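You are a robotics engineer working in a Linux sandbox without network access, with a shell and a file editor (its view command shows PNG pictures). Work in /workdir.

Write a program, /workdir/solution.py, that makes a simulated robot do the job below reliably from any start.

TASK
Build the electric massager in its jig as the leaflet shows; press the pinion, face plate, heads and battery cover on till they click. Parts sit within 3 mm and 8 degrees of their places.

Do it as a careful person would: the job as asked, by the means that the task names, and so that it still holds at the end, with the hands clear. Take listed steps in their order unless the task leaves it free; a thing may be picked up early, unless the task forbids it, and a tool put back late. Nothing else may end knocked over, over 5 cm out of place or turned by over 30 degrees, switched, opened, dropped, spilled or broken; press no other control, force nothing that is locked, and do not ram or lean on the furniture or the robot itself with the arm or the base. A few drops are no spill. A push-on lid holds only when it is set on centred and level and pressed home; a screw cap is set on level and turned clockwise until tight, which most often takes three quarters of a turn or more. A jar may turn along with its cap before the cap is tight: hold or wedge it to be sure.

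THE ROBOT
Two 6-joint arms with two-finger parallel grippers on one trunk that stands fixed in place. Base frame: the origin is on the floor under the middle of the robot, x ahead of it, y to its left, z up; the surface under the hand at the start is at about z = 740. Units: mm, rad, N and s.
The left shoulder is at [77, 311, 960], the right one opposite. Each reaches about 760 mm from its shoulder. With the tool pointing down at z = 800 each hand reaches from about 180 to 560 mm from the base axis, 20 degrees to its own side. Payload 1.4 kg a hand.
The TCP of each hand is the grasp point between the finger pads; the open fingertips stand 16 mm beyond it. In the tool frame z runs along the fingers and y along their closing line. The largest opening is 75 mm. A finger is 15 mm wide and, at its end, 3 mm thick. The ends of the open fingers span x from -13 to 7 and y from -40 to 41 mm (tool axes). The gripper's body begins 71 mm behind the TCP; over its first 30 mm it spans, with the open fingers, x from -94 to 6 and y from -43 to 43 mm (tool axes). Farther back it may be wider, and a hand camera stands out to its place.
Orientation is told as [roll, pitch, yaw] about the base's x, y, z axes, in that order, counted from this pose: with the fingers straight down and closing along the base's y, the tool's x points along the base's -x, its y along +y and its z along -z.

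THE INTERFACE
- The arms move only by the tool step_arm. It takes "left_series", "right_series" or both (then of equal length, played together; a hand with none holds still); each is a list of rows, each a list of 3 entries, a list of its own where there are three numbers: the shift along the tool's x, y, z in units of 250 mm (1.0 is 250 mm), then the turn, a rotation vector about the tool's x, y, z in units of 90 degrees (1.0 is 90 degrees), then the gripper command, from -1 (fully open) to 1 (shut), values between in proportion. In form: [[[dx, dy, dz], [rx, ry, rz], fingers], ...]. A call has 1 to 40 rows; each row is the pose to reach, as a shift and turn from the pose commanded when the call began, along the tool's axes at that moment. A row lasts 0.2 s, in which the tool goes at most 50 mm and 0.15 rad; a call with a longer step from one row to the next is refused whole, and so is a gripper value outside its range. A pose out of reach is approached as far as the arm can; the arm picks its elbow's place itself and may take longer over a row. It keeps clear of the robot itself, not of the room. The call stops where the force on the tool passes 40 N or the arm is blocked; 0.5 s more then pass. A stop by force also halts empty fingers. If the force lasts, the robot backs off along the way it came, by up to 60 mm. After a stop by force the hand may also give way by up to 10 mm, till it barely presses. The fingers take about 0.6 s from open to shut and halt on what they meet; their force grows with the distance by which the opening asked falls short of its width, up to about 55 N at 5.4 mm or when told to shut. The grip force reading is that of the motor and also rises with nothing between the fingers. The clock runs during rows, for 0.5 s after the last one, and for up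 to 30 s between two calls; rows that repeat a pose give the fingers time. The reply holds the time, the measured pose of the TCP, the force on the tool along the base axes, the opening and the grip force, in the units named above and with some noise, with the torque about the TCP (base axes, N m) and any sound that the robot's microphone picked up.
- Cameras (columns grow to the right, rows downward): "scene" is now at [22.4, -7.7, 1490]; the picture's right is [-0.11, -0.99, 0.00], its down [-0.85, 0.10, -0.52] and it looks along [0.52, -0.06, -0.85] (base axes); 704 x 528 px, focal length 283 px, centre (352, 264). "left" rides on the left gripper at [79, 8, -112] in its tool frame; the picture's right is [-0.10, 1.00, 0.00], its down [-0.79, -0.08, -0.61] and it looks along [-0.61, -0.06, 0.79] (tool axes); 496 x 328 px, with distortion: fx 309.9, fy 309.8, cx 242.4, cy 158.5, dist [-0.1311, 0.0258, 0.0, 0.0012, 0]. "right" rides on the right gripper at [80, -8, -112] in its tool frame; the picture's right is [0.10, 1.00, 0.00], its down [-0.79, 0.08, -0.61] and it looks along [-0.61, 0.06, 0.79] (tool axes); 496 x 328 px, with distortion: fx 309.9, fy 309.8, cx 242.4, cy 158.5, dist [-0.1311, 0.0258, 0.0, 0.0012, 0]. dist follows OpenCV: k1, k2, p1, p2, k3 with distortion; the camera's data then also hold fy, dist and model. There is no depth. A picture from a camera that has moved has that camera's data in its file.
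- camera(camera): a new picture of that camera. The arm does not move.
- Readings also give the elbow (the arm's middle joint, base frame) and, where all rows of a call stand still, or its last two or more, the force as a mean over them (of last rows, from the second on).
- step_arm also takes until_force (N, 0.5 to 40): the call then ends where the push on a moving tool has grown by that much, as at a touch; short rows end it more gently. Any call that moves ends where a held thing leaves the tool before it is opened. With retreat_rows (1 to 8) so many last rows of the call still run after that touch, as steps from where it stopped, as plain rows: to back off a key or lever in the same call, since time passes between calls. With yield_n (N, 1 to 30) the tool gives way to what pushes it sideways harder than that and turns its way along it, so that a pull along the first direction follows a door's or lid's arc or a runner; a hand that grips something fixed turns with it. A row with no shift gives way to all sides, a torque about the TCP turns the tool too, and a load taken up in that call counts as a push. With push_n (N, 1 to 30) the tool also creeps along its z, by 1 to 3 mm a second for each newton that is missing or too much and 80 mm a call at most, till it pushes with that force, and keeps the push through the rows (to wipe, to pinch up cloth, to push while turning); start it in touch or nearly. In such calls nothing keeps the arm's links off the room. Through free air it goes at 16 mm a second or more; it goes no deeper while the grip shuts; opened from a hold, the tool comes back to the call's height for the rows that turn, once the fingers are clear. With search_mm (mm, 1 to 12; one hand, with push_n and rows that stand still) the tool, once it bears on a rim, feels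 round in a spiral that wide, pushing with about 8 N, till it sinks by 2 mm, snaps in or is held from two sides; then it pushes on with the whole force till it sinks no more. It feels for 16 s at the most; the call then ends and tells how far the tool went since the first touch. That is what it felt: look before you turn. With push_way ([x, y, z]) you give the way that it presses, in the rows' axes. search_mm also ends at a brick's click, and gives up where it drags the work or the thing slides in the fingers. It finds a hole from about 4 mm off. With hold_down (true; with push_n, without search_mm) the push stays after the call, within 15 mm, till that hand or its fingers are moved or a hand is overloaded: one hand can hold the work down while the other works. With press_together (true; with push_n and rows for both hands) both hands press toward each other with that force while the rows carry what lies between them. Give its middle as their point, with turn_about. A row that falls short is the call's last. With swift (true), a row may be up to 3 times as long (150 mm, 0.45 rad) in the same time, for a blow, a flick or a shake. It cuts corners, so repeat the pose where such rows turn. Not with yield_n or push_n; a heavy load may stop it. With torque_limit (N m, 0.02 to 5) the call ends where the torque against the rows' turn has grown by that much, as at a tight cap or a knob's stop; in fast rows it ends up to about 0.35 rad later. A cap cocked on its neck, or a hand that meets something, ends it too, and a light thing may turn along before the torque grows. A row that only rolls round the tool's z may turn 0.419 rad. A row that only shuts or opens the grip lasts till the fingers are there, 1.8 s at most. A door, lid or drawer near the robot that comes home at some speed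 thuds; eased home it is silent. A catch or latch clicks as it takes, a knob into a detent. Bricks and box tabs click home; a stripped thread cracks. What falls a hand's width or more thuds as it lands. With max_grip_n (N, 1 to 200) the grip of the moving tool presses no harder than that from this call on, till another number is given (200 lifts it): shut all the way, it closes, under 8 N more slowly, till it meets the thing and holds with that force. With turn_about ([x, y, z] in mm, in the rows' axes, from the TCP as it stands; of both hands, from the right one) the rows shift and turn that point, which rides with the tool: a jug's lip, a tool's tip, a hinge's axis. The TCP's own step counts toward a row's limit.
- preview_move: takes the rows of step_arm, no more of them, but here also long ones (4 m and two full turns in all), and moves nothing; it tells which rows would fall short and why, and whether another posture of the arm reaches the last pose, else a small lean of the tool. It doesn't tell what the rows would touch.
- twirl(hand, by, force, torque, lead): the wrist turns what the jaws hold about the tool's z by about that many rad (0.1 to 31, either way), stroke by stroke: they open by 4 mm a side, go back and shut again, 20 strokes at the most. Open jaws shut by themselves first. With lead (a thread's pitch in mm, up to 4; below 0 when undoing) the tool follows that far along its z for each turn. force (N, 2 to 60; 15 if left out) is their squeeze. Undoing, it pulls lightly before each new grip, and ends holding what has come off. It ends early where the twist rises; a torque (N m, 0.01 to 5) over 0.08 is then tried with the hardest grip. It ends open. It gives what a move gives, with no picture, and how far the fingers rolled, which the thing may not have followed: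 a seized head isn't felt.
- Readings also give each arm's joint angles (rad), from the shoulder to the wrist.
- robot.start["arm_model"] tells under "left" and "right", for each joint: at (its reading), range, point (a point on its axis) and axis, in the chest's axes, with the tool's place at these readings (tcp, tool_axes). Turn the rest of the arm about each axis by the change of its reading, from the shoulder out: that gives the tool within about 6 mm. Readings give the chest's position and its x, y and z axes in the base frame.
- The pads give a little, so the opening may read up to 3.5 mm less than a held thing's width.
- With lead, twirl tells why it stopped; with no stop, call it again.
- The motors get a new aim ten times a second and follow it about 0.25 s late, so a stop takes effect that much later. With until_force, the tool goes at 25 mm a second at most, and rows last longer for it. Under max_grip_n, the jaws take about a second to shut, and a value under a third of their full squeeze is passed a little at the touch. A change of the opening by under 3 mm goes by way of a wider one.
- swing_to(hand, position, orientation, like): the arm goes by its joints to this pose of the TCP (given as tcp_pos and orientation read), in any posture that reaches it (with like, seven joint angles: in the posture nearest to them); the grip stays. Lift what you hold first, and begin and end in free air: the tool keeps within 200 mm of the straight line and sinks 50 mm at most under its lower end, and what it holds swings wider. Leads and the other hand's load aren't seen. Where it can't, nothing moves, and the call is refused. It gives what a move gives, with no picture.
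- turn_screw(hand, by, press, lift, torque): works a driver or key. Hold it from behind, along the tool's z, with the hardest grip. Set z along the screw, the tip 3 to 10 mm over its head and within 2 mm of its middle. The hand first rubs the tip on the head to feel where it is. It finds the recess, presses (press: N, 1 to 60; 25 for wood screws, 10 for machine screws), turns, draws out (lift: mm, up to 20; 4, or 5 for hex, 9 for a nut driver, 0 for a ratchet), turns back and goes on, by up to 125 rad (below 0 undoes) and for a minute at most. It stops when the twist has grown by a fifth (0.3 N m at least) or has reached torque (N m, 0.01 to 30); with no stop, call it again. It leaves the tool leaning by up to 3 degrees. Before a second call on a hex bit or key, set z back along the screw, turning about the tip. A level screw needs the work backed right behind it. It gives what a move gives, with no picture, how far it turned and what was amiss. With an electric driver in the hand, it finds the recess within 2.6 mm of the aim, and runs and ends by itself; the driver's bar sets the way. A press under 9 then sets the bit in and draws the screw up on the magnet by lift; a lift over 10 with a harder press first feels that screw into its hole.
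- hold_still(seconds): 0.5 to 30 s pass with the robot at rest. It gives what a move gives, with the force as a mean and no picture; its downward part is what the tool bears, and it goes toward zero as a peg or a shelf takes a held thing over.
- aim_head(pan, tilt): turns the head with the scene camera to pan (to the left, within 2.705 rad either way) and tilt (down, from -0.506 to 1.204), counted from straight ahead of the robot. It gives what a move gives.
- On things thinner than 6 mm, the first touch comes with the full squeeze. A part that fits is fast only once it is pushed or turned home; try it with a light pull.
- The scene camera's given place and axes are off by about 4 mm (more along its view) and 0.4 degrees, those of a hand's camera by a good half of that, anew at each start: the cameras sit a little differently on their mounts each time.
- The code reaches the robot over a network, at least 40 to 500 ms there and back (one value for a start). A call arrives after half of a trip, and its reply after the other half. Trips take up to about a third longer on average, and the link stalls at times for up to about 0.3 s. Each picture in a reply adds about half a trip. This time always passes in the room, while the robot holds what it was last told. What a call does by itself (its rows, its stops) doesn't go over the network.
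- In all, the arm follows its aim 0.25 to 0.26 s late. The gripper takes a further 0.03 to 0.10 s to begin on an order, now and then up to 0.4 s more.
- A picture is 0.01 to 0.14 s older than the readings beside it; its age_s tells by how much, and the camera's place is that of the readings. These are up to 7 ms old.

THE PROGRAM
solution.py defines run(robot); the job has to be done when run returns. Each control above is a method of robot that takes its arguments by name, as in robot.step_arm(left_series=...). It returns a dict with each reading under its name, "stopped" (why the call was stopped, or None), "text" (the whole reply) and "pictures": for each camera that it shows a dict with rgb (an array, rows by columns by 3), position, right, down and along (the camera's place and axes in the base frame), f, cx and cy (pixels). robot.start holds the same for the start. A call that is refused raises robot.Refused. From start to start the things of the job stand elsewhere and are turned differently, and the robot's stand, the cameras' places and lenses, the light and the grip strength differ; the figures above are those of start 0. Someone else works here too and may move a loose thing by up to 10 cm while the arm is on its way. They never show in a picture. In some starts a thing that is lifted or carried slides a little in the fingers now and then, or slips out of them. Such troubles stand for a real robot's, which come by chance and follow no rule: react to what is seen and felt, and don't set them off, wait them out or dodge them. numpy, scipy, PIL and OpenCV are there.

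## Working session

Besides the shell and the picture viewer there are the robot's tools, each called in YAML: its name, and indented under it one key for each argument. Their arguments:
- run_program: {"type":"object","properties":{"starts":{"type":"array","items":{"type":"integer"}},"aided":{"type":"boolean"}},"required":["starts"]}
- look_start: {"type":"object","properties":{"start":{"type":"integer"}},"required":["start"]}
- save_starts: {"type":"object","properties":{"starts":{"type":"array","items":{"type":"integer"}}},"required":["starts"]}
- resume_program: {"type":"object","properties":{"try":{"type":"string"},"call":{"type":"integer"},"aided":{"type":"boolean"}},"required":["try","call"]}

Start 0 reads:
time_s: 0.0
left_tcp_pos: [259.8, 463.8, 976.7]
left_orientation: [0.007, 0.011, 0.002]
left_contact_force: [-0.9, -0.3, -0.1]
left_moment: [-0.01, 0.01, 0.03]
left_finger_gap: 75.0
left_grasp_force: 0.1
left_joint angles: [-0.585, 0.087, 0.0, 1.751, 1.311, 1.583, -0.585]
left_elbow: [95.8, 324.0, 1223.0]
right_tcp_pos: [314.9, -112.5, 978.2]
right_orientation: [0.002, -0.007, 0.005]
right_contact_force: [-0.5, 0.2, 0.5]
right_moment: [0.03, 0.01, -0.03]
right_finger_gap: 75.0
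right_grasp_force: 0.1
right_joint angles: [0.562, 0.305, 0.0, 1.478, 1.353, 1.574, 0.557]
right_elbow: [144.0, -246.8, 1212.0]
chest position: [-0.2, 0.1, 960.1]
chest axes: [[1.0, -0.0002, 0.0], [0.0002, 1.0, 0.0], [0.0, 0.0, 1.0]]
head pan, tilt: [-0.112, 1.023]
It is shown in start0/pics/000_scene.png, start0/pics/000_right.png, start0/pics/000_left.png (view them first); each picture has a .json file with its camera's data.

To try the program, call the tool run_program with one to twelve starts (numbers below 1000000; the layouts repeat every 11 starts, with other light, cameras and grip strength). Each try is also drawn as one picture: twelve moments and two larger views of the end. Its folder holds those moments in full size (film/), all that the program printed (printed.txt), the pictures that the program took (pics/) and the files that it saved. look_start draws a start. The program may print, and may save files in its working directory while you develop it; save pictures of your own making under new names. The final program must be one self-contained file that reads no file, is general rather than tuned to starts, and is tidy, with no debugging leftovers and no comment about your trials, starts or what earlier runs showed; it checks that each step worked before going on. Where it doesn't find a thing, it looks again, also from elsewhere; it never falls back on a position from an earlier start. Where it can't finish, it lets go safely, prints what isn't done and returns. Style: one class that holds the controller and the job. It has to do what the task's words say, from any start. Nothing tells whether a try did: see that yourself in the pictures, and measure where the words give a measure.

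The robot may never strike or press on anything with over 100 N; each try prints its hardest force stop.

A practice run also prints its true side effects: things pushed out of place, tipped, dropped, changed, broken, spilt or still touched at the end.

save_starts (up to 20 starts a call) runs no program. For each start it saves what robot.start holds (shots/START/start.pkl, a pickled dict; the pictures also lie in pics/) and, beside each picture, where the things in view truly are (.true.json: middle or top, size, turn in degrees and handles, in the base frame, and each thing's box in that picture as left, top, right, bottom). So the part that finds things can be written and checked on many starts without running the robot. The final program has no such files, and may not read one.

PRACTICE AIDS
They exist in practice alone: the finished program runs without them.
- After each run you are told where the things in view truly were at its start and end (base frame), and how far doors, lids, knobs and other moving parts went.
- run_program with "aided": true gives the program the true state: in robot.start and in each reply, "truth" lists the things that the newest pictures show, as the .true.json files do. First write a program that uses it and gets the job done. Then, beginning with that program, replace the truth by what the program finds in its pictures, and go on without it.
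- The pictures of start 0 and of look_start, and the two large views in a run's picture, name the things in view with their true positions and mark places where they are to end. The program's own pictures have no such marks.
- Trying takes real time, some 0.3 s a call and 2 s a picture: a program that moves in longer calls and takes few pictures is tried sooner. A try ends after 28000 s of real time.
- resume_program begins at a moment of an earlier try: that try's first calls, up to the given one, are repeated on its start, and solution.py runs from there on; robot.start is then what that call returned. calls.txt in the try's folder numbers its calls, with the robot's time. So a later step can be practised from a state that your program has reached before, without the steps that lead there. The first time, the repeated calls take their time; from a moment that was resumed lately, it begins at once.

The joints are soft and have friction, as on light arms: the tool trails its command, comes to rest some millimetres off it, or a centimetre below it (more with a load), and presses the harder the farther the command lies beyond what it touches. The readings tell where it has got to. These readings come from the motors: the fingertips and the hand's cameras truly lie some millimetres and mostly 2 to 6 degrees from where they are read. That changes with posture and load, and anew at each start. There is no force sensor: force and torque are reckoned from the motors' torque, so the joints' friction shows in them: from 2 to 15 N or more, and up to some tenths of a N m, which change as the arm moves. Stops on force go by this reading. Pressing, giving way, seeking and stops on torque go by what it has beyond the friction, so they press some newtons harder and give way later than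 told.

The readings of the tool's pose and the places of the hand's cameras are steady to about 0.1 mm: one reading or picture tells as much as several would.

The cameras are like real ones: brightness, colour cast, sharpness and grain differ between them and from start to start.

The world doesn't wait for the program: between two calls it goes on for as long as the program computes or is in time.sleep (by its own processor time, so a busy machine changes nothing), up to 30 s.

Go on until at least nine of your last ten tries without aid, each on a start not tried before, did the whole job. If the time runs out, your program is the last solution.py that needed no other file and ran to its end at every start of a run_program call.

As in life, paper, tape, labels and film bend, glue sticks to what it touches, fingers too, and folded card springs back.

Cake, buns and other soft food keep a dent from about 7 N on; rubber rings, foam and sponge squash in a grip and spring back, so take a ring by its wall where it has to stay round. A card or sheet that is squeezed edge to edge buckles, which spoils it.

```bash
cd /workdir; ls -laR . | head -50; cat start0/pics/*.json; nproc; free -g; python3 -c "import numpy, scipy, cv2, PIL; print(numpy.__version__, scipy.__version__, cv2.__version__, PIL.__version__)"
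```

```text
.:
total 16
drwxr-xr-x  4 agent agent 4096 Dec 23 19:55 .
drwxr-xr-x 22 root  root  4096 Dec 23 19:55 ..
drwxr-xr-x  2 agent agent 4096 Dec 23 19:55 pics
drwxr-xr-x  3 agent agent 4096 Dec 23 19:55 start0

./pics:
total 8
drwxr-xr-x 2 agent agent 4096 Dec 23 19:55 .
drwxr-xr-x 4 agent agent 4096 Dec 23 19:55 ..

./start0:
total 12
drwxr-xr-x 3 agent agent 4096 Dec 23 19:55 .
drwxr-xr-x 4 agent agent 4096 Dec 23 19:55 ..
drwxr-xr-x 2 agent agent 4096 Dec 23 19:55 pics

./start0/pics:
total 1072
drwxr-xr-x 2 agent agent   4096 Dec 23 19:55 .
drwxr-xr-x 3 agent agent   4096 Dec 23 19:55 ..
-rw-r--r-- 1 agent agent    271 Jan  1  1970 000_left.json
-rw-r--r-- 1 agent agent 248010 Jan  1  1970 000_left.png
-rw-r--r-- 1 agent agent    270 Jan  1  1970 000_right.json
-rw-r--r-- 1 agent agent 244550 Jan  1  1970 000_right.png
-rw-r--r-- 1 agent agent    193 Jan  1  1970 000_scene.json
-rw-r--r-- 1 agent agent 579081 Jan  1  1970 000_scene.png
{"position": [181.2, 471.0, 1089.8], "right": [0.097, 0.9952, 0.0061], "down": [0.7937, -0.0812, 0.6029], "along": [0.6006, -0.0536, -0.7977], "f": 309.9, "cx": 242.4, "cy": 158.5, "fy": 309.8, "dist": [-0.1311, 0.0258, 0.0, 0.0012, 0], "model": "radial", "age_s": 0.036}{"position": [235.1, -121.5, 1090.3], "right": [-0.101, 0.9949, 0.0006], "down": [0.7823, 0.079, 0.6177], "along": [0.6146, 0.0628, -0.7863], "f": 309.9, "cx": 242.4, "cy": 158.5, "fy": 309.8, "dist": [-0.1311, 0.0258, 0.0, 0.0012, 0], "model": "radial", "age_s": 0.021}{"position": [22.4, -7.7, 1490.0], "right": [-0.1116, -0.9938, 0.0], "down": [-0.8487, 0.0953, -0.5203], "along": [0.517, -0.0581, -0.854], "f": 283.2, "cx": 352.0, "cy": 264.0, "age_s": 0.028}2
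               total        used        free      shared  buff/cache   available
Mem:               3           0           3           0           0           3
Swap:              0           0           0
2.3.5 1.16.1 4.12.0 12.3.0
```

View /workdir/start0/pics/000_scene.png

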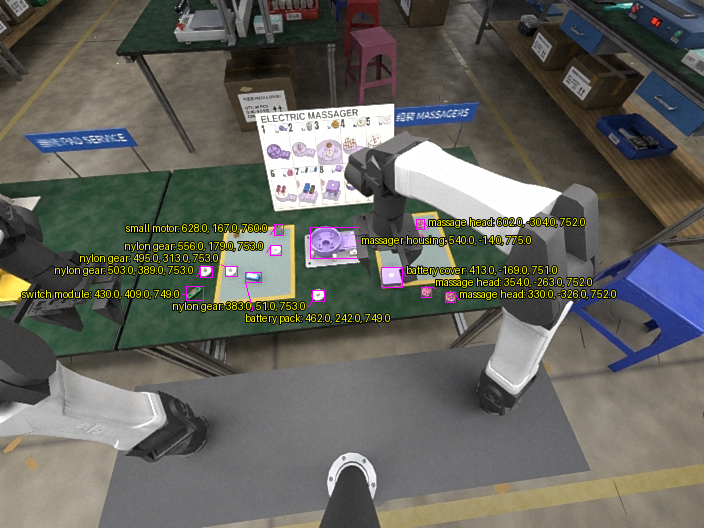

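View /workdir/start0/pics/000_right.png

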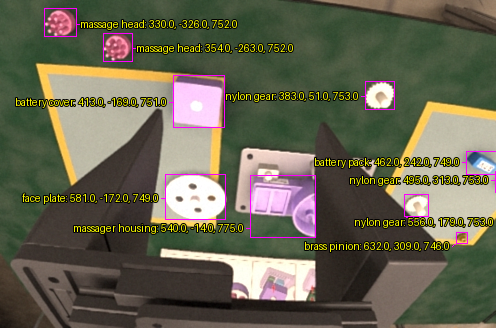

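View /workdir/start0/pics/000_left.png

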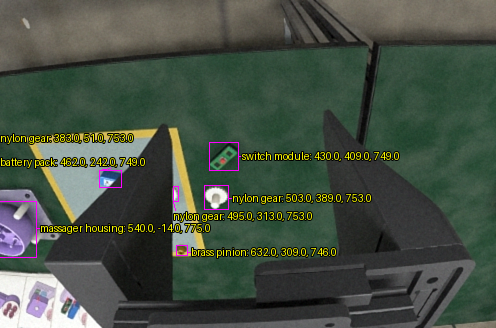

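save_starts:
  starts: [0,1,2,3,4,5,6,7,8,9,10]

```text
shots/0: start.pkl, pics/000_scene.true.json, pics/000_right.true.json, pics/000_left.true.json
shots/1: start.pkl, pics/000_scene.true.json, pics/000_right.true.json, pics/000_left.true.json
shots/2: start.pkl, pics/000_scene.true.json, pics/000_right.true.json, pics/000_left.true.json
shots/3: start.pkl, pics/000_scene.true.json, pics/000_right.true.json, pics/000_left.true.json
shots/4: start.pkl, pics/000_scene.true.json, pics/000_right.true.json, pics/000_left.true.json
shots/5: start.pkl, pics/000_scene.true.json, pics/000_right.true.json, pics/000_left.true.json
shots/6: start.pkl, pics/000_scene.true.json, pics/000_right.true.json, pics/000_left.true.json
shots/7: start.pkl, pics/000_scene.true.json, pics/000_right.true.json, pics/000_left.true.json
shots/8: start.pkl, pics/000_scene.true.json, pics/000_right.true.json, pics/000_left.true.json
shots/9: start.pkl, pics/000_scene.true.json, pics/000_right.true.json, pics/000_left.true.json
shots/10: start.pkl, pics/000_scene.true.json, pics/000_right.true.json, pics/000_left.true.json
```

look_start:
  start: 1

```text
time_s: 0.0
left_tcp_pos: [294.1, 414.0, 974.5]
left_orientation: [0.011, 0.004, 0.005]
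left_contact_force: [-0.9, 0.0, 0.6]
left_moment: [-0.03, 0.02, 0.02]
left_finger_gap: 74.9
left_grasp_force: 0.0
left_joint angles: [-0.384, 0.106, 0.0, 1.735, 1.299, 1.581, -0.379]
left_elbow: [105.2, 317.9, 1222.0]
right_tcp_pos: [337.5, -205.7, 977.9]
right_orientation: [0.011, -0.007, 0.001]
right_contact_force: [-0.9, 0.4, -0.3]
right_moment: [0.0, 0.0, -0.03]
right_finger_gap: 74.9
right_grasp_force: 0.1
right_joint angles: [0.281, 0.232, 0.0, 1.573, 1.328, 1.562, 0.279]
right_elbow: [137.0, -277.9, 1217.0]
chest position: [0.1, 0.0, 959.9]
chest axes: [[1.0, -0.0002, 0.0], [0.0002, 1.0, 0.0], [0.0, 0.0, 1.0]]
head pan, tilt: [-0.101, 0.962]
pictures: runs/002_start1/pics/000_scene.png, runs/002_start1/pics/000_right.png, runs/002_start1/pics/000_left.png
```

```bash
cd /workdir; cat shots/0/pics/000_scene.true.json; echo; cat shots/0/pics/000_right.true.json; echo; python3 -c "
import pickle
s=pickle.load(open('shots/0/start.pkl','rb'))
for k,v in s.items():
    if k=='pictures':
        for c,p in v.items(): print(c,{a:(b if a!='rgb' else b.shape) for a,b in p.items()})
    else: print(k,':',v)
"; ls shots/0/pics
```

```text
{"time_s": 0.0, "things": [{"name": "small motor", "centre": [628.0, 167.0, 760.0], "size": [24.0, 24.0, 40.0], "yaw": -177.0, "tilt": 0, "foot_top_z": [740.0, 780.0], "box": [274, 224, 283, 235]}, {"name": "nylon gear", "centre": [495.0, 313.0, 753.0], "size": [32.0, 32.0, 26.0], "yaw": 103.0, "tilt": 0, "foot_top_z": [740.0, 766.0], "box": [225, 266, 237, 276]}, {"name": "nylon gear", "centre": [556.0, 179.0, 753.0], "size": [32.0, 32.0, 26.0], "yaw": 162.0, "tilt": 0, "foot_top_z": [740.0, 766.0], "box": [270, 245, 281, 255]}, {"name": "nylon gear", "centre": [383.0, 51.0, 753.0], "size": [32.0, 32.0, 26.0], "yaw": 90.0, "tilt": 0, "foot_top_z":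 [740.0, 766.0], "box": [312, 290, 324, 301]}, {"name": "nylon gear", "centre": [503.0, 389.0, 753.0], "size": [32.0, 32.0, 26.0], "yaw": -75.0, "tilt": 0, "foot_top_z": [740.0, 766.0], "box": [200, 266, 212, 277]}, {"name": "battery pack", "centre": [462.0, 242.0, 749.0], "size": [18.0, 42.0, 18.0], "yaw": 163.0, "tilt": 0, "foot_top_z": [740.0, 758.0], "box": [245, 272, 261, 282]}, {"name": "switch module", "centre": [430.0, 409.0, 749.0], "size": [16.0, 42.0, 18.0], "yaw": 44.0, "tilt": 0, "foot_top_z": [740.0, 758.0], "box": [186, 286, 203, 300]}, {"name": "brass pinion", "centre": [632.0, 309.0, 746.0], "size": [17.0, 17.0, 12.0], "yaw": -24.0, "tilt": 0, "foot_top_z": [740.0, 752.0]}, {"name": "face plate", "centre": [581.0, -172.0, 749.0], "size": [94.0, 94.0, 19.0], "yaw": -36.0, "tilt": 0, "foot_top_z": [740.0, 759.0]}, {"name": "massage head", "centre": [330.0, -326.0, 752.0], "size": [26.0, 26.0, 24.0], "yaw": 51.0, "tilt": 0, "foot_top_z": [740.0, 764.0], "box": [445, 292, 455, 302]}, {"name": "massage head", "centre": [354.0, -263.0, 752.0], "size": [26.0, 26.0, 24.0], "yaw": 100.0, "tilt": 0, "foot_top_z": [740.0, 764.0], "box": [421, 287, 431, 297]}, {"name": "massage head", "centre": [602.0, -304.0, 752.0], "size": [26.0, 26.0, 24.0], "yaw": -68.0, "tilt": 0, "foot_top_z": [740.0, 764.0], "box": [416, 219, 424, 229]}, {"name": "battery cover", "centre": [413.0, -169.0, 751.0], "size": [54.0, 56.0, 22.0], "yaw": -2.0, "tilt": 0, "foot_top_z": [740.0, 762.0], "box": [381, 267, 402, 287]}, {"name": "massager housing", "centre": [540.0, -14.0, 775.0], "size": [151.0, 94.0, 55.0], "yaw": -90.0, "tilt": 0, "foot_top_z": [748.0, 803.0], "box": [310, 227, 357, 258]}]}
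{"time_s": 0.0, "things": [{"name": "small motor", "centre": [628.0, 167.0, 760.0], "size": [24.0, 24.0, 40.0], "yaw": -177.0, "tilt": 0, "foot_top_z": [740.0, 780.0]}, {"name": "nylon gear", "centre": [495.0, 313.0, 753.0], "size": [32.0, 32.0, 26.0], "yaw": 103.0, "tilt": 0, "foot_top_z": [740.0, 766.0], "box": [495, 171, 511, 192]}, {"name": "nylon gear", "centre": [556.0, 179.0, 753.0], "size": [32.0, 32.0, 26.0], "yaw": 162.0, "tilt": 0, "foot_top_z": [740.0, 766.0], "box": [404, 194, 428, 216]}, {"name": "nylon gear", "centre": [383.0, 51.0, 753.0], "size": [32.0, 32.0, 26.0], "yaw": 90.0, "tilt": 0, "foot_top_z": [740.0, 766.0], "box": [365, 81, 394, 109]}, {"name": "nylon gear", "centre": [503.0, 389.0, 753.0], "size": [32.0, 32.0, 26.0], "yaw": -75.0, "tilt": 0, "foot_top_z": [740.0, 766.0]}, {"name": "battery pack", "centre": [462.0, 242.0, 749.0], "size": [18.0, 42.0, 18.0], "yaw": 163.0, "tilt": 0, "foot_top_z": [740.0, 758.0], "box": [466, 151, 498, 174]}, {"name": "switch module", "centre": [430.0, 409.0, 749.0], "size": [16.0, 42.0, 18.0], "yaw": 44.0, "tilt": 0, "foot_top_z": [740.0, 758.0]}, {"name": "brass pinion", "centre": [632.0, 309.0, 746.0], "size": [17.0, 17.0, 12.0], "yaw": -24.0, "tilt": 0, "foot_top_z": [740.0, 752.0], "box": [456, 232, 467, 243]}, {"name": "face plate", "centre": [581.0, -172.0, 749.0], "size": [94.0, 94.0, 19.0], "yaw": -36.0, "tilt": 0, "foot_top_z": [740.0, 759.0], "box": [165, 174, 225, 219]}, {"name": "massage head", "centre": [330.0, -326.0, 752.0], "size": [26.0, 26.0, 24.0], "yaw": 51.0, "tilt": 0, "foot_top_z": [740.0, 764.0], "box": [44, 8, 76, 36]}, {"name": "massage head", "centre": [354.0, -263.0, 752.0], "size": [26.0, 26.0, 24.0], "yaw": 100.0, "tilt": 0, "foot_top_z": [740.0, 764.0], "box": [103, 33, 132, 61]},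 {"name": "massage head", "centre": [602.0, -304.0, 752.0], "size": [26.0, 26.0, 24.0], "yaw": -68.0, "tilt": 0, "foot_top_z": [740.0, 764.0]}, {"name": "battery cover", "centre": [413.0, -169.0, 751.0], "size": [54.0, 56.0, 22.0], "yaw": -2.0, "tilt": 0, "foot_top_z": [740.0, 762.0], "box": [173, 75, 224, 127]}, {"name": "massager housing", "centre": [540.0, -14.0, 775.0], "size": [151.0, 94.0, 55.0], "yaw": -90.0, "tilt": 0, "foot_top_z": [748.0, 803.0], "box": [250, 175, 315, 237]}]}
stopped : None
text : time_s: 0.0
left_tcp_pos: [259.8, 463.8, 976.7]
left_orientation: [0.007, 0.011, 0.002]
left_contact_force: [-0.9, -0.3, -0.1]
left_moment: [-0.01, 0.01, 0.03]
left_finger_gap: 75.0
left_grasp_force: 0.1
left_joint angles: [-0.585, 0.087, 0.0, 1.751, 1.311, 1.583, -0.585]
left_elbow: [95.8, 324.0, 1223.0]
right_tcp_pos: [314.9, -112.5, 978.2]
right_orientation: [0.002, -0.007, 0.005]
right_contact_force: [-0.5, 0.2, 0.5]
right_moment: [0.03, 0.01, -0.03]
right_finger_gap: 75.0
right_grasp_force: 0.1
right_joint angles: [0.562, 0.305, 0.0, 1.478, 1.353, 1.574, 0.557]
right_elbow: [144.0, -246.8, 1212.0]
chest position: [-0.2, 0.1, 960.1]
chest axes: [[1.0, -0.0002, 0.0], [0.0002, 1.0, 0.0], [0.0, 0.0, 1.0]]
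head pan, tilt: [-0.112, 1.023]
time_s : 0.0
left_tcp_pos : [259.8, 463.8, 976.7]
left_orientation : [0.007, 0.011, 0.002]
left_contact_force : [-0.9, -0.3, -0.1]
left_moment : [-0.01, 0.01, 0.03]
left_finger_gap : 75.0
left_grasp_force : 0.1
left_joint angles : [-0.585, 0.087, 0.0, 1.751, 1.311, 1.583, -0.585]
left_elbow : [95.8, 324.0, 1223.0]
right_tcp_pos : [314.9, -112.5, 978.2]
right_orientation : [0.002, -0.007, 0.005]
right_contact_force : [-0.5, 0.2, 0.5]
right_moment : [0.03, 0.01, -0.03]
right_finger_gap : 75.0
right_grasp_force : 0.1
right_joint angles : [0.562, 0.305, 0.0, 1.478, 1.353, 1.574, 0.557]
right_elbow : [144.0, -246.8, 1212.0]
chest position : [-0.2, 0.1, 960.1]
chest axes : [[1.0, -0.0002, 0.0], [0.0002, 1.0, 0.0], [0.0, 0.0, 1.0]]
head pan, tilt : [-0.112, 1.023]
scene {'position': array([  22.4,   -7.7, 1490. ]), 'right': array([-0.1116, -0.9938,  0.    ]), 'down': array([-0.8487,  0.0953, -0.5203]), 'along': array([ 0.517 , -0.0581, -0.854 ]), 'f': 283.2, 'cx': 352.0, 'cy': 264.0, 'age_s': 0.028, 'rgb': (528, 704, 3)}
right {'position': array([ 235.1, -121.5, 1090.3]), 'right': array([-1.010e-01,  9.949e-01,  6.000e-04]), 'down': array([0.7823, 0.079 , 0.6177]), 'along': array([ 0.6146,  0.0628, -0.7863]), 'f': 309.9, 'cx': 242.4, 'cy': 158.5, 'fy': 309.8, 'dist': array([-0.1311,  0.0258,  0.    ,  0.0012,  0.    ]), 'model': 'radial', 'age_s': 0.021, 'rgb': (328, 496, 3)}
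left {'position': array([ 181.2,  471. , 1089.8]), 'right': array([0.097 , 0.9952, 0.0061]), 'down': array([ 0.7937, -0.0812,  0.6029]), 'along': array([ 0.6006, -0.0536, -0.7977]), 'f': 309.9, 'cx': 242.4, 'cy': 158.5, 'fy': 309.8, 'dist': array([-0.1311,  0.0258,  0.    ,  0.0012,  0.    ]), 'model': 'radial', 'age_s': 0.036, 'rgb': (328, 496, 3)}
arm_model : {'left': {'at': [-0.58538, 0.08657, 0.0, 1.75057, 1.31004, 1.58284, -0.58381], 'range': [[-2.58309, 3.01942], [-1.53589, 2.05949], [0.0, 0.0], [0.03491, 3.05433], [-1.53589, 1.53589], [0.03491, 3.10669], [-2.05949, 2.05949]], 'point': [[60.0, 300.0, -40.9], [76.7, 311.0, 0.0], [76.7, 311.0, 0.0], [95.7, 323.6, 263.0], [305.9, 463.0, 256.4], [338.5, 484.6, 182.2], [305.2, 463.0, 147.1]], 'axis': [[0.0, 0.0, -1.0], [-0.5525, 0.8335, 0.0], [0.0, 0.0, 0.0], [-0.5525, 0.8335, 0.0], [-0.5525, 0.8335, 0.0], [0.8335, 0.5525, -0.0055], [0.0112, -0.007, 0.9999]], 'slides': [False, False, False, False, False, False, False], 'tcp': [259.7, 463.8, 16.6], 'tool_axes': [[-0.9999, -0.0014, 0.0112], [-0.0013, 1.0, 0.007], [-0.0112, 0.007, -0.9999]]}, 'right': {'at': [0.56182, 0.30491, 0.0, 1.47794, 1.35228, 1.57376, 0.55711], 'range': [[-2.58309, 3.01942], [-1.53589, 2.05949], [0.0, 0.0], [0.03491, 3.05433], [-1.53589, 1.53589], [0.03491, 3.10669], [-2.05949, 2.05949]], 'point': [[60.0, -300.0, -40.9], [76.9, -289.3, 0.0], [76.9, -289.3, 0.0], [144.0, -247.1, 251.8], [357.4, -112.8, 259.0], [391.2, -91.5, 185.2], [358.0, -112.5, 149.7]], 'axis': [[0.0, 0.0, 1.0], [-0.5327, 0.8463, 0.0], [0.0, 0.0, 0.0], [-0.5327, 0.8463, 0.0], [-0.5327, 0.8463, 0.0], [-0.8463, -0.5327, -0.0066], [0.0072, 0.0011, -1.0]], 'slides': [False, False, False, False, False, False, False], 'tcp': [315.0, -112.6, 18.3], 'tool_axes': [[-1.0, -0.0047, -0.0072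], [-0.0047, 1.0, 0.001], [0.0072, 0.0011, -1.0]]}}
000_left.json
000_left.png
000_left.true.json
000_right.json
000_right.png
000_right.true.json
000_scene.json
000_scene.png
000_scene.true.json
```

View /workdir/runs/002_start1/pics/000_scene.png

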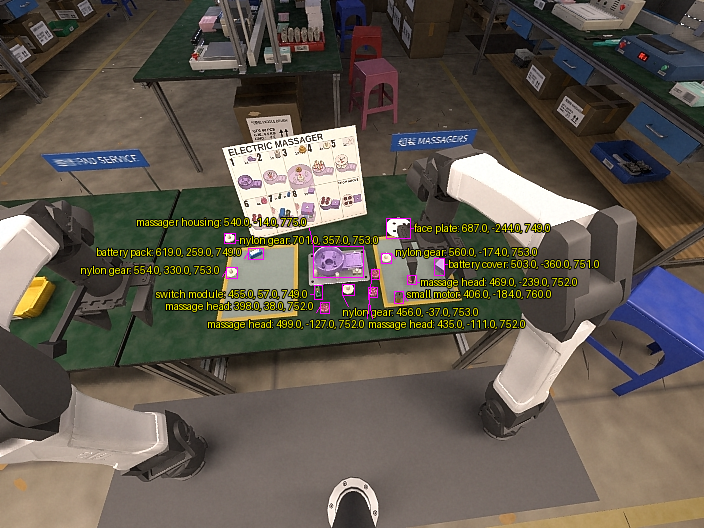

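```bash
cd /workdir; python3 -c "
import json,pickle
for s in range(11):
    th={}
    for c in ['scene','right','left']:
        for t in json.load(open(f'shots/{s}/pics/000_{c}.true.json'))['things']:
            th[(t['name'],tuple(t['centre']))]=t
    st=pickle.load(open(f'shots/{s}/start.pkl','rb'))
    print('== start',s, st['left_tcp_pos'],st['right_tcp_pos'],st['head pan, tilt'], st['pictures']['scene']['f'],st['pictures']['right']['f'],st['pictures']['right']['dist'])
    for k,t in th.items(): print('   ',t['name'],t['centre'],t['size'],t['yaw'],t['tilt'],t['foot_top_z'], {a:b for a,b in t.items() if a not in ('name','centre','size','yaw','tilt','foot_top_z','box')})
"
```

```text
== start 0 [259.8, 463.8, 976.7] [314.9, -112.5, 978.2] [-0.112, 1.023] 283.2 309.9 [-0.1311  0.0258  0.      0.0012  0.    ]
    small motor [628.0, 167.0, 760.0] [24.0, 24.0, 40.0] -177.0 0 [740.0, 780.0] {}
    nylon gear [495.0, 313.0, 753.0] [32.0, 32.0, 26.0] 103.0 0 [740.0, 766.0] {}
    nylon gear [556.0, 179.0, 753.0] [32.0, 32.0, 26.0] 162.0 0 [740.0, 766.0] {}
    nylon gear [383.0, 51.0, 753.0] [32.0, 32.0, 26.0] 90.0 0 [740.0, 766.0] {}
    nylon gear [503.0, 389.0, 753.0] [32.0, 32.0, 26.0] -75.0 0 [740.0, 766.0] {}
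    battery pack [462.0, 242.0, 749.0] [18.0, 42.0, 18.0] 163.0 0 [740.0, 758.0] {}
    switch module [430.0, 409.0, 749.0] [16.0, 42.0, 18.0] 44.0 0 [740.0, 758.0] {}
    brass pinion [632.0, 309.0, 746.0] [17.0, 17.0, 12.0] -24.0 0 [740.0, 752.0] {}
    face plate [581.0, -172.0, 749.0] [94.0, 94.0, 19.0] -36.0 0 [740.0, 759.0] {}
    massage head [330.0, -326.0, 752.0] [26.0, 26.0, 24.0] 51.0 0 [740.0, 764.0] {}
    massage head [354.0, -263.0, 752.0] [26.0, 26.0, 24.0] 100.0 0 [740.0, 764.0] {}
    massage head [602.0, -304.0, 752.0] [26.0, 26.0, 24.0] -68.0 0 [740.0, 764.0] {}
    battery cover [413.0, -169.0, 751.0] [54.0, 56.0, 22.0] -2.0 0 [740.0, 762.0] {}
    massager housing [540.0, -14.0, 775.0] [151.0, 94.0, 55.0] -90.0 0 [748.0, 803.0] {}
== start 1 [294.1, 414.0, 974.5] [337.5, -205.7, 977.9] [-0.101, 0.962] 280.9 309.9 [-0.1311  0.0258  0.      0.0012  0.    ]
    small motor [406.0, -184.0, 760.0] [24.0, 24.0, 40.0] 175.0 0 [740.0, 780.0] {}
    nylon gear [456.0, -37.0, 753.0] [32.0, 32.0, 26.0] -66.0 0 [740.0, 766.0] {}
    nylon gear [701.0, 357.0, 753.0] [32.0, 32.0, 26.0] -75.0 0 [740.0, 766.0] {}
    nylon gear [560.0, -174.0, 753.0] [32.0, 32.0, 26.0] -28.0 0 [740.0, 766.0] {}
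    nylon gear [554.0, 330.0, 753.0] [32.0, 32.0, 26.0] -123.0 0 [740.0, 766.0] {}
    battery pack [619.0, 259.0, 749.0] [18.0, 42.0, 18.0] 28.0 0 [740.0, 758.0] {}
    switch module [455.0, 57.0, 749.0] [16.0, 42.0, 18.0] 99.0 0 [740.0, 758.0] {}
    brass pinion [648.0, -20.0, 746.0] [17.0, 17.0, 12.0] -29.0 0 [740.0, 752.0] {}
    face plate [687.0, -244.0, 749.0] [94.0, 94.0, 19.0] 80.0 0 [740.0, 759.0] {}
    massage head [435.0, -111.0, 752.0] [26.0, 26.0, 24.0] -164.0 0 [740.0, 764.0] {}
    massage head [398.0, 38.0, 752.0] [26.0, 26.0, 24.0] 78.0 0 [740.0, 764.0] {}
    massage head [499.0, -127.0, 752.0] [26.0, 26.0, 24.0] -148.0 0 [740.0, 764.0] {}
    massage head [469.0, -239.0, 752.0] [26.0, 26.0, 24.0] -167.0 0 [740.0, 764.0] {}
    battery cover [503.0, -360.0, 751.0] [54.0, 56.0, 22.0] -51.0 0 [740.0, 762.0] {}
    massager housing [540.0, -14.0, 775.0] [151.0, 94.0, 55.0] -90.0 0 [748.0, 803.0] {}
== start 2 [290.0, 265.9, 1012.4] [299.4, -402.1, 975.2] [0.007, 1.002] 281.9 309.9 [-0.1311  0.0258  0.      0.0012  0.    ]
    small motor [524.0, 222.0, 760.0] [24.0, 24.0, 40.0] -76.0 0 [740.0, 780.0] {}
    nylon gear [736.0, 376.0, 753.0] [32.0, 32.0, 26.0] 104.0 0 [740.0, 766.0] {}
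    nylon gear [587.0, 309.0, 753.0] [32.0, 32.0, 26.0] 170.0 0 [740.0, 766.0] {}
    nylon gear [385.0, 62.0, 753.0] [32.0, 32.0, 26.0] -16.0 0 [740.0, 766.0] {}
    nylon gear [441.0, 270.0, 753.0] [32.0, 32.0, 26.0] -8.0 0 [740.0, 766.0] {}
    battery pack [509.0, -53.0, 749.0] [18.0, 42.0, 18.0] -65.0 0 [740.0, 758.0] {}
    brass pinion [699.0, 185.0, 746.0] [17.0, 17.0, 12.0] -21.0 0 [740.0, 752.0] {}
    face plate [650.0, -95.0, 749.0] [94.0, 94.0, 19.0] 134.0 0 [740.0, 759.0] {}
    massage head [382.0, -15.0, 752.0] [26.0, 26.0, 24.0] -8.0 0 [740.0, 764.0] {}
    massage head [546.0, -152.0, 752.0] [26.0, 26.0, 24.0] 136.0 0 [740.0, 764.0] {}
    massage head [479.0, -120.0, 752.0] [26.0, 26.0, 24.0] 33.0 0 [740.0, 764.0] {}
    massage head [464.0, 4.0, 752.0] [26.0, 26.0, 24.0] 166.0 0 [740.0, 764.0] {}
    battery cover [496.0, -286.0, 751.0] [54.0, 56.0, 22.0] 23.0 0 [740.0, 762.0] {}
    massager housing [590.0, 86.0, 775.0] [151.0, 94.0, 55.0] -90.0 0 [748.0, 803.0] {}
== start 3 [242.8, 483.9, 975.7] [278.5, -438.2, 974.2] [-0.073, 1.035] 273.6 309.9 [-0.1311  0.0258  0.      0.0012  0.    ]
    small motor [393.0, 194.0, 760.0] [24.0, 24.0, 40.0] -154.0 0 [740.0, 780.0] {}
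    nylon gear [637.0, 159.0, 753.0] [32.0, 32.0, 26.0] -103.0 0 [740.0, 766.0] {}
    nylon gear [626.0, 246.0, 753.0] [32.0, 32.0, 26.0] 131.0 0 [740.0, 766.0] {}
    nylon gear [476.0, 73.0, 753.0] [32.0, 32.0, 26.0] 165.0 0 [740.0, 766.0] {}
    nylon gear [469.0, 14.0, 753.0] [32.0, 32.0, 26.0] 57.0 0 [740.0, 766.0] {}
    battery pack [449.0, 195.0, 749.0] [18.0, 42.0, 18.0] 27.0 0 [740.0, 758.0] {}
    switch module [703.0, 248.0, 749.0] [16.0, 42.0, 18.0] -164.0 0 [740.0, 758.0] {}
    brass pinion [654.0, 412.0, 746.0] [17.0, 17.0, 12.0] 161.0 0 [740.0, 752.0] {}
    face plate [770.0, -198.0, 749.0] [94.0, 94.0, 19.0] 93.0 0 [740.0, 759.0] {}
    massage head [475.0, -51.0, 752.0] [26.0, 26.0, 24.0] 20.0 0 [740.0, 764.0] {}
    massage head [395.0, -31.0, 752.0] [26.0, 26.0, 24.0] 123.0 0 [740.0, 764.0] {}
    massage head [553.0, -319.0, 752.0] [26.0, 26.0, 24.0] -111.0 0 [740.0, 764.0] {}
    massage head [499.0, -107.0, 752.0] [26.0, 26.0, 24.0] 72.0 0 [740.0, 764.0] {}
    battery cover [473.0, -313.0, 751.0] [54.0, 56.0, 22.0] -63.0 0 [740.0, 762.0] {}
== start 4 [272.2, -10.5, 980.5] [292.7, -347.1, 977.8] [-0.492, 1.038] 290.5 309.9 [-0.1311  0.0258  0.      0.0012  0.    ]
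    small motor [661.0, 34.0, 760.0] [24.0, 24.0, 40.0] 110.0 0 [740.0, 780.0] {}
    nylon gear [526.0, -151.0, 753.0] [32.0, 32.0, 26.0] 8.0 0 [740.0, 766.0] {}
    nylon gear [539.0, 29.0, 753.0] [32.0, 32.0, 26.0] 129.0 0 [740.0, 766.0] {}
    nylon gear [301.0, -253.0, 753.0] [32.0, 32.0, 26.0] 154.0 0 [740.0, 766.0] {}
    nylon gear [451.0, 124.0, 753.0] [32.0, 32.0, 26.0] -122.0 0 [740.0, 766.0] {}
    battery pack [353.0, -26.0, 749.0] [18.0, 42.0, 18.0] -113.0 0 [740.0, 758.0] {}
    switch module [678.0, -50.0, 749.0] [16.0, 42.0, 18.0] -155.0 0 [740.0, 758.0] {}
    brass pinion [354.0, -242.0, 746.0] [17.0, 17.0, 12.0] -124.0 0 [740.0, 752.0] {}
    face plate [520.0, -546.0, 749.0] [94.0, 94.0, 19.0] 175.0 0 [740.0, 759.0] {}
    massage head [440.0, -162.0, 752.0] [26.0, 26.0, 24.0] -147.0 0 [740.0, 764.0] {}
    massage head [383.0, -194.0, 752.0] [26.0, 26.0, 24.0] -61.0 0 [740.0, 764.0] {}
    massage head [584.0, -346.0, 752.0] [26.0, 26.0, 24.0] -75.0 0 [740.0, 764.0] {}
    massage head [360.0, -631.0, 752.0] [26.0, 26.0, 24.0] -20.0 0 [740.0, 764.0] {}
    battery cover [546.0, -659.0, 751.0] [54.0, 56.0, 22.0] 122.0 0 [740.0, 762.0] {}
    massager housing [440.0, -314.0, 775.0] [151.0, 94.0, 55.0] -90.0 0 [748.0, 803.0] {}
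== start 5 [242.7, 487.1, 1020.7] [313.5, -112.3, 978.4] [-0.236, 1.059] 281.5 309.9 [-0.1311  0.0258  0.      0.0012  0.    ]
    small motor [339.0, 237.0, 760.0] [24.0, 24.0, 40.0] 174.0 0 [740.0, 780.0] {}
    nylon gear [582.0, 188.0, 753.0] [32.0, 32.0, 26.0] -72.0 0 [740.0, 766.0] {}
    nylon gear [403.0, 51.0, 753.0] [32.0, 32.0, 26.0] 41.0 0 [740.0, 766.0] {}
    nylon gear [562.0, 114.0, 753.0] [32.0, 32.0, 26.0] 101.0 0 [740.0, 766.0] {}
    nylon gear [635.0, 249.0, 753.0] [32.0, 32.0, 26.0] -180.0 0 [740.0, 766.0] {}
    battery pack [410.0, 196.0, 749.0] [18.0, 42.0, 18.0] -165.0 0 [740.0, 758.0] {}
    switch module [563.0, 391.0, 749.0] [16.0, 42.0, 18.0] 147.0 0 [740.0, 758.0] {}
    brass pinion [529.0, 293.0, 746.0] [17.0, 17.0, 12.0] -64.0 0 [740.0, 752.0] {}
    face plate [381.0, -118.0, 749.0] [94.0, 94.0, 19.0] 149.0 0 [740.0, 759.0] {}
    massage head [428.0, -398.0, 752.0] [26.0, 26.0, 24.0] 8.0 0 [740.0, 764.0] {}
    massage head [580.0, -362.0, 752.0] [26.0, 26.0, 24.0] -9.0 0 [740.0, 764.0] {}
    massage head [463.0, -295.0, 752.0] [26.0, 26.0, 24.0] 98.0 0 [740.0, 764.0] {}
    massage head [462.0, 60.0, 752.0] [26.0, 26.0, 24.0] -50.0 0 [740.0, 764.0] {}
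    battery cover [394.0, -273.0, 751.0] [54.0, 56.0, 22.0] -102.0 0 [740.0, 762.0] {}
    massager housing [540.0, -64.0, 775.0] [151.0, 94.0, 55.0] -90.0 0 [748.0, 803.0] {}
== start 6 [304.2, 140.3, 1015.1] [278.5, -435.0, 975.8] [-0.098, 1.012] 283.1 309.9 [-0.1311  0.0258  0.      0.0012  0.    ]
    small motor [570.0, 105.0, 760.0] [24.0, 24.0, 40.0] -58.0 0 [740.0, 780.0] {}
    nylon gear [673.0, 39.0, 753.0] [32.0, 32.0, 26.0] 91.0 0 [740.0, 766.0] {}
    nylon gear [593.0, 249.0, 753.0] [32.0, 32.0, 26.0] 11.0 0 [740.0, 766.0] {}
    nylon gear [505.0, 370.0, 753.0] [32.0, 32.0, 26.0] -166.0 0 [740.0, 766.0] {}
    nylon gear [431.0, 111.0, 753.0] [32.0, 32.0, 26.0] -163.0 0 [740.0, 766.0] {}
    battery pack [635.0, -26.0, 749.0] [18.0, 42.0, 18.0] -60.0 0 [740.0, 758.0] {}
    switch module [460.0, 180.0, 749.0] [16.0, 42.0, 18.0] -151.0 0 [740.0, 758.0] {}
    brass pinion [672.0, 178.0, 746.0] [17.0, 17.0, 12.0] 81.0 0 [740.0, 752.0] {}
    face plate [362.0, -289.0, 749.0] [94.0, 94.0, 19.0] 102.0 0 [740.0, 759.0] {}
    massage head [461.0, 13.0, 752.0] [26.0, 26.0, 24.0] 169.0 0 [740.0, 764.0] {}
    massage head [442.0, -87.0, 752.0] [26.0, 26.0, 24.0] 102.0 0 [740.0, 764.0] {}
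    massage head [647.0, -110.0, 752.0] [26.0, 26.0, 24.0] 104.0 0 [740.0, 764.0] {}
    massage head [549.0, -227.0, 752.0] [26.0, 26.0, 24.0] -70.0 0 [740.0, 764.0] {}
    battery cover [380.0, -398.0, 751.0] [54.0, 56.0, 22.0] -156.0 0 [740.0, 762.0] {}
    massager housing [540.0, -64.0, 775.0] [151.0, 94.0, 55.0] -90.0 0 [748.0, 803.0] {}
== start 7 [255.2, 98.7, 1014.7] [294.6, -157.7, 1016.4] [-0.124, 1.018] 263.4 309.9 [-0.1311  0.0258  0.      0.0012  0.    ]
    small motor [381.0, 58.0, 760.0] [24.0, 24.0, 40.0] -34.0 0 [740.0, 780.0] {}
    nylon gear [598.0, 112.0, 753.0] [32.0, 32.0, 26.0] 113.0 0 [740.0, 766.0] {}
    nylon gear [474.0, 88.0, 753.0] [32.0, 32.0, 26.0] -77.0 0 [740.0, 766.0] {}
    nylon gear [476.0, 305.0, 753.0] [32.0, 32.0, 26.0] 115.0 0 [740.0, 766.0] {}
    nylon gear [410.0, 116.0, 753.0] [32.0, 32.0, 26.0] -48.0 0 [740.0, 766.0] {}
    battery pack [406.0, -38.0, 749.0] [18.0, 42.0, 18.0] 118.0 0 [740.0, 758.0] {}
    switch module [503.0, 1.0, 749.0] [16.0, 42.0, 18.0] -116.0 0 [740.0, 758.0] {}
    brass pinion [595.0, -2.0, 746.0] [17.0, 17.0, 12.0] -50.0 0 [740.0, 752.0] {}
    face plate [422.0, -191.0, 749.0] [94.0, 94.0, 19.0] 88.0 0 [740.0, 759.0] {}
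    massage head [563.0, -239.0, 752.0] [26.0, 26.0, 24.0] -51.0 0 [740.0, 764.0] {}
    massage head [527.0, -532.0, 752.0] [26.0, 26.0, 24.0] -117.0 0 [740.0, 764.0] {}
    massage head [589.0, -339.0, 752.0] [26.0, 26.0, 24.0] 64.0 0 [740.0, 764.0] {}
    massage head [523.0, -375.0, 752.0] [26.0, 26.0, 24.0] -10.0 0 [740.0, 764.0] {}
    battery cover [371.0, -494.0, 751.0] [54.0, 56.0, 22.0] -96.0 0 [740.0, 762.0] {}
    massager housing [540.0, -114.0, 775.0] [151.0, 94.0, 55.0] -90.0 0 [748.0, 803.0] {}
== start 8 [342.7, 253.8, 1001.9] [290.4, -419.1, 975.1] [0.024, 1.014] 347.3 309.9 [-0.1311  0.0258  0.      0.0012  0.    ]
    small motor [339.0, 141.0, 760.0] [24.0, 24.0, 40.0] 173.0 0 [740.0, 780.0] {}
    nylon gear [367.0, 283.0, 753.0] [32.0, 32.0, 26.0] 111.0 0 [740.0, 766.0] {}
    nylon gear [459.0, 206.0, 753.0] [32.0, 32.0, 26.0] -37.0 0 [740.0, 766.0] {}
    nylon gear [454.0, 116.0, 753.0] [32.0, 32.0, 26.0] -1.0 0 [740.0, 766.0] {}
    nylon gear [652.0, 97.0, 753.0] [32.0, 32.0, 26.0] 83.0 0 [740.0, 766.0] {}
    battery pack [621.0, 326.0, 749.0] [18.0, 42.0, 18.0] -87.0 0 [740.0, 758.0] {}
    switch module [540.0, 232.0, 749.0] [16.0, 42.0, 18.0] 44.0 0 [740.0, 758.0] {}
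    brass pinion [453.0, -60.0, 746.0] [17.0, 17.0, 12.0] 170.0 0 [740.0, 752.0] {}
    face plate [601.0, -199.0, 749.0] [94.0, 94.0, 19.0] -102.0 0 [740.0, 759.0] {}
    massage head [672.0, -72.0, 752.0] [26.0, 26.0, 24.0] 72.0 0 [740.0, 764.0] {}
    massage head [408.0, -307.0, 752.0] [26.0, 26.0, 24.0] -95.0 0 [740.0, 764.0] {}
    massage head [632.0, -3.0, 752.0] [26.0, 26.0, 24.0] -174.0 0 [740.0, 764.0] {}
    massage head [393.0, 136.0, 752.0] [26.0, 26.0, 24.0] -121.0 0 [740.0, 764.0] {}
    battery cover [384.0, -140.0, 751.0] [54.0, 56.0, 22.0] -135.0 0 [740.0, 762.0] {}
    massager housing [540.0, 36.0, 775.0] [151.0, 94.0, 55.0] -90.0 0 [748.0, 803.0] {}
== start 9 [291.4, 265.8, 1001.7] [270.9, -13.6, 977.7] [0.206, 1.049] 365.6 309.9 [-0.1311  0.0258  0.      0.0012  0.    ]
    small motor [483.0, 294.0, 760.0] [24.0, 24.0, 40.0] 92.0 0 [740.0, 780.0] {}
    nylon gear [557.0, 368.0, 753.0] [32.0, 32.0, 26.0] 163.0 0 [740.0, 766.0] {}
    nylon gear [295.0, 186.0, 753.0] [32.0, 32.0, 26.0] -8.0 0 [740.0, 766.0] {}
    nylon gear [434.0, 351.0, 753.0] [32.0, 32.0, 26.0] 157.0 0 [740.0, 766.0] {}
    nylon gear [352.0, 270.0, 753.0] [32.0, 32.0, 26.0] 120.0 0 [740.0, 766.0] {}
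    battery pack [287.0, 116.0, 749.0] [18.0, 42.0, 18.0] -1.0 0 [740.0, 758.0] {}
    switch module [302.0, 428.0, 749.0] [16.0, 42.0, 18.0] -28.0 0 [740.0, 758.0] {}
    brass pinion [408.0, 198.0, 746.0] [17.0, 17.0, 12.0] -176.0 0 [740.0, 752.0] {}
    face plate [551.0, -83.0, 749.0] [94.0, 94.0, 19.0] 174.0 0 [740.0, 759.0] {}
    massage head [360.0, 124.0, 752.0] [26.0, 26.0, 24.0] 118.0 0 [740.0, 764.0] {}
    massage head [324.0, 42.0, 752.0] [26.0, 26.0, 24.0] -30.0 0 [740.0, 764.0] {}
    massage head [572.0, 148.0, 752.0] [26.0, 26.0, 24.0] 173.0 0 [740.0, 764.0] {}
    massage head [562.0, -183.0, 752.0] [26.0, 26.0, 24.0] 162.0 0 [740.0, 764.0] {}
    battery cover [569.0, -296.0, 751.0] [54.0, 56.0, 22.0] -75.0 0 [740.0, 762.0] {}
    massager housing [490.0, 86.0, 775.0] [151.0, 94.0, 55.0] -90.0 0 [748.0, 803.0] {}
== start 10 [271.6, 288.2, 976.9] [310.0, -370.2, 997.6] [0.213, 1.148] 343.2 309.9 [-0.1311  0.0258  0.      0.0012  0.    ]
    small motor [303.0, 247.0, 760.0] [24.0, 24.0, 40.0] 115.0 0 [740.0, 780.0] {}
    nylon gear [584.0, 251.0, 753.0] [32.0, 32.0, 26.0] -109.0 0 [740.0, 766.0] {}
    nylon gear [675.0, 473.0, 753.0] [32.0, 32.0, 26.0] 14.0 0 [740.0, 766.0] {}
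    nylon gear [334.0, 313.0, 753.0] [32.0, 32.0, 26.0] -177.0 0 [740.0, 766.0] {}
    nylon gear [523.0, 301.0, 753.0] [32.0, 32.0, 26.0] -131.0 0 [740.0, 766.0] {}
    battery pack [583.0, 141.0, 749.0] [18.0, 42.0, 18.0] 178.0 0 [740.0, 758.0] {}
    switch module [404.0, 394.0, 749.0] [16.0, 42.0, 18.0] -150.0 0 [740.0, 758.0] {}
    brass pinion [579.0, 350.0, 746.0] [17.0, 17.0, 12.0] -142.0 0 [740.0, 752.0] {}
    face plate [497.0, -78.0, 749.0] [94.0, 94.0, 19.0] -175.0 0 [740.0, 759.0] {}
    massage head [375.0, 188.0, 752.0] [26.0, 26.0, 24.0] -137.0 0 [740.0, 764.0] {}
    massage head [396.0, -48.0, 752.0] [26.0, 26.0, 24.0] -164.0 0 [740.0, 764.0] {}
    massage head [428.0, 205.0, 752.0] [26.0, 26.0, 24.0] 114.0 0 [740.0, 764.0] {}
    massage head [404.0, -241.0, 752.0] [26.0, 26.0, 24.0] -167.0 0 [740.0, 764.0] {}
    battery cover [474.0, -220.0, 751.0] [54.0, 56.0, 22.0] 13.0 0 [740.0, 762.0] {}
    massager housing [490.0, 86.0, 775.0] [151.0, 94.0, 55.0] -90.0 0 [748.0, 803.0] {}
```

```bash
cd /workdir; mkdir -p v; python3 -c "
import pickle,cv2,numpy as np
ims=[]
for s in range(11):
    st=pickle.load(open(f'shots/{s}/start.pkl','rb'))
    im=st['pictures']['scene']['rgb'][90:360,150:550]
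    ims.append(cv2.resize(im,None,fx=1.5,fy=1.5,interpolation=cv2.INTER_CUBIC))
ims.append(ims[0]*0)
M=np.vstack([np.hstack(ims[i*3:i*3+3]) for i in range(4)])
cv2.imwrite('v/all.png',M[...,::-1])
st=pickle.load(open(f'shots/1/start.pkl','rb'))
cv2.imwrite('v/leaf.png',cv2.resize(st['pictures']['scene']['rgb'][115:325,205:455],None,fx=5,fy=5,interpolation=cv2.INTER_CUBIC)[...,::-1])
"
```

```text
(no output)
```

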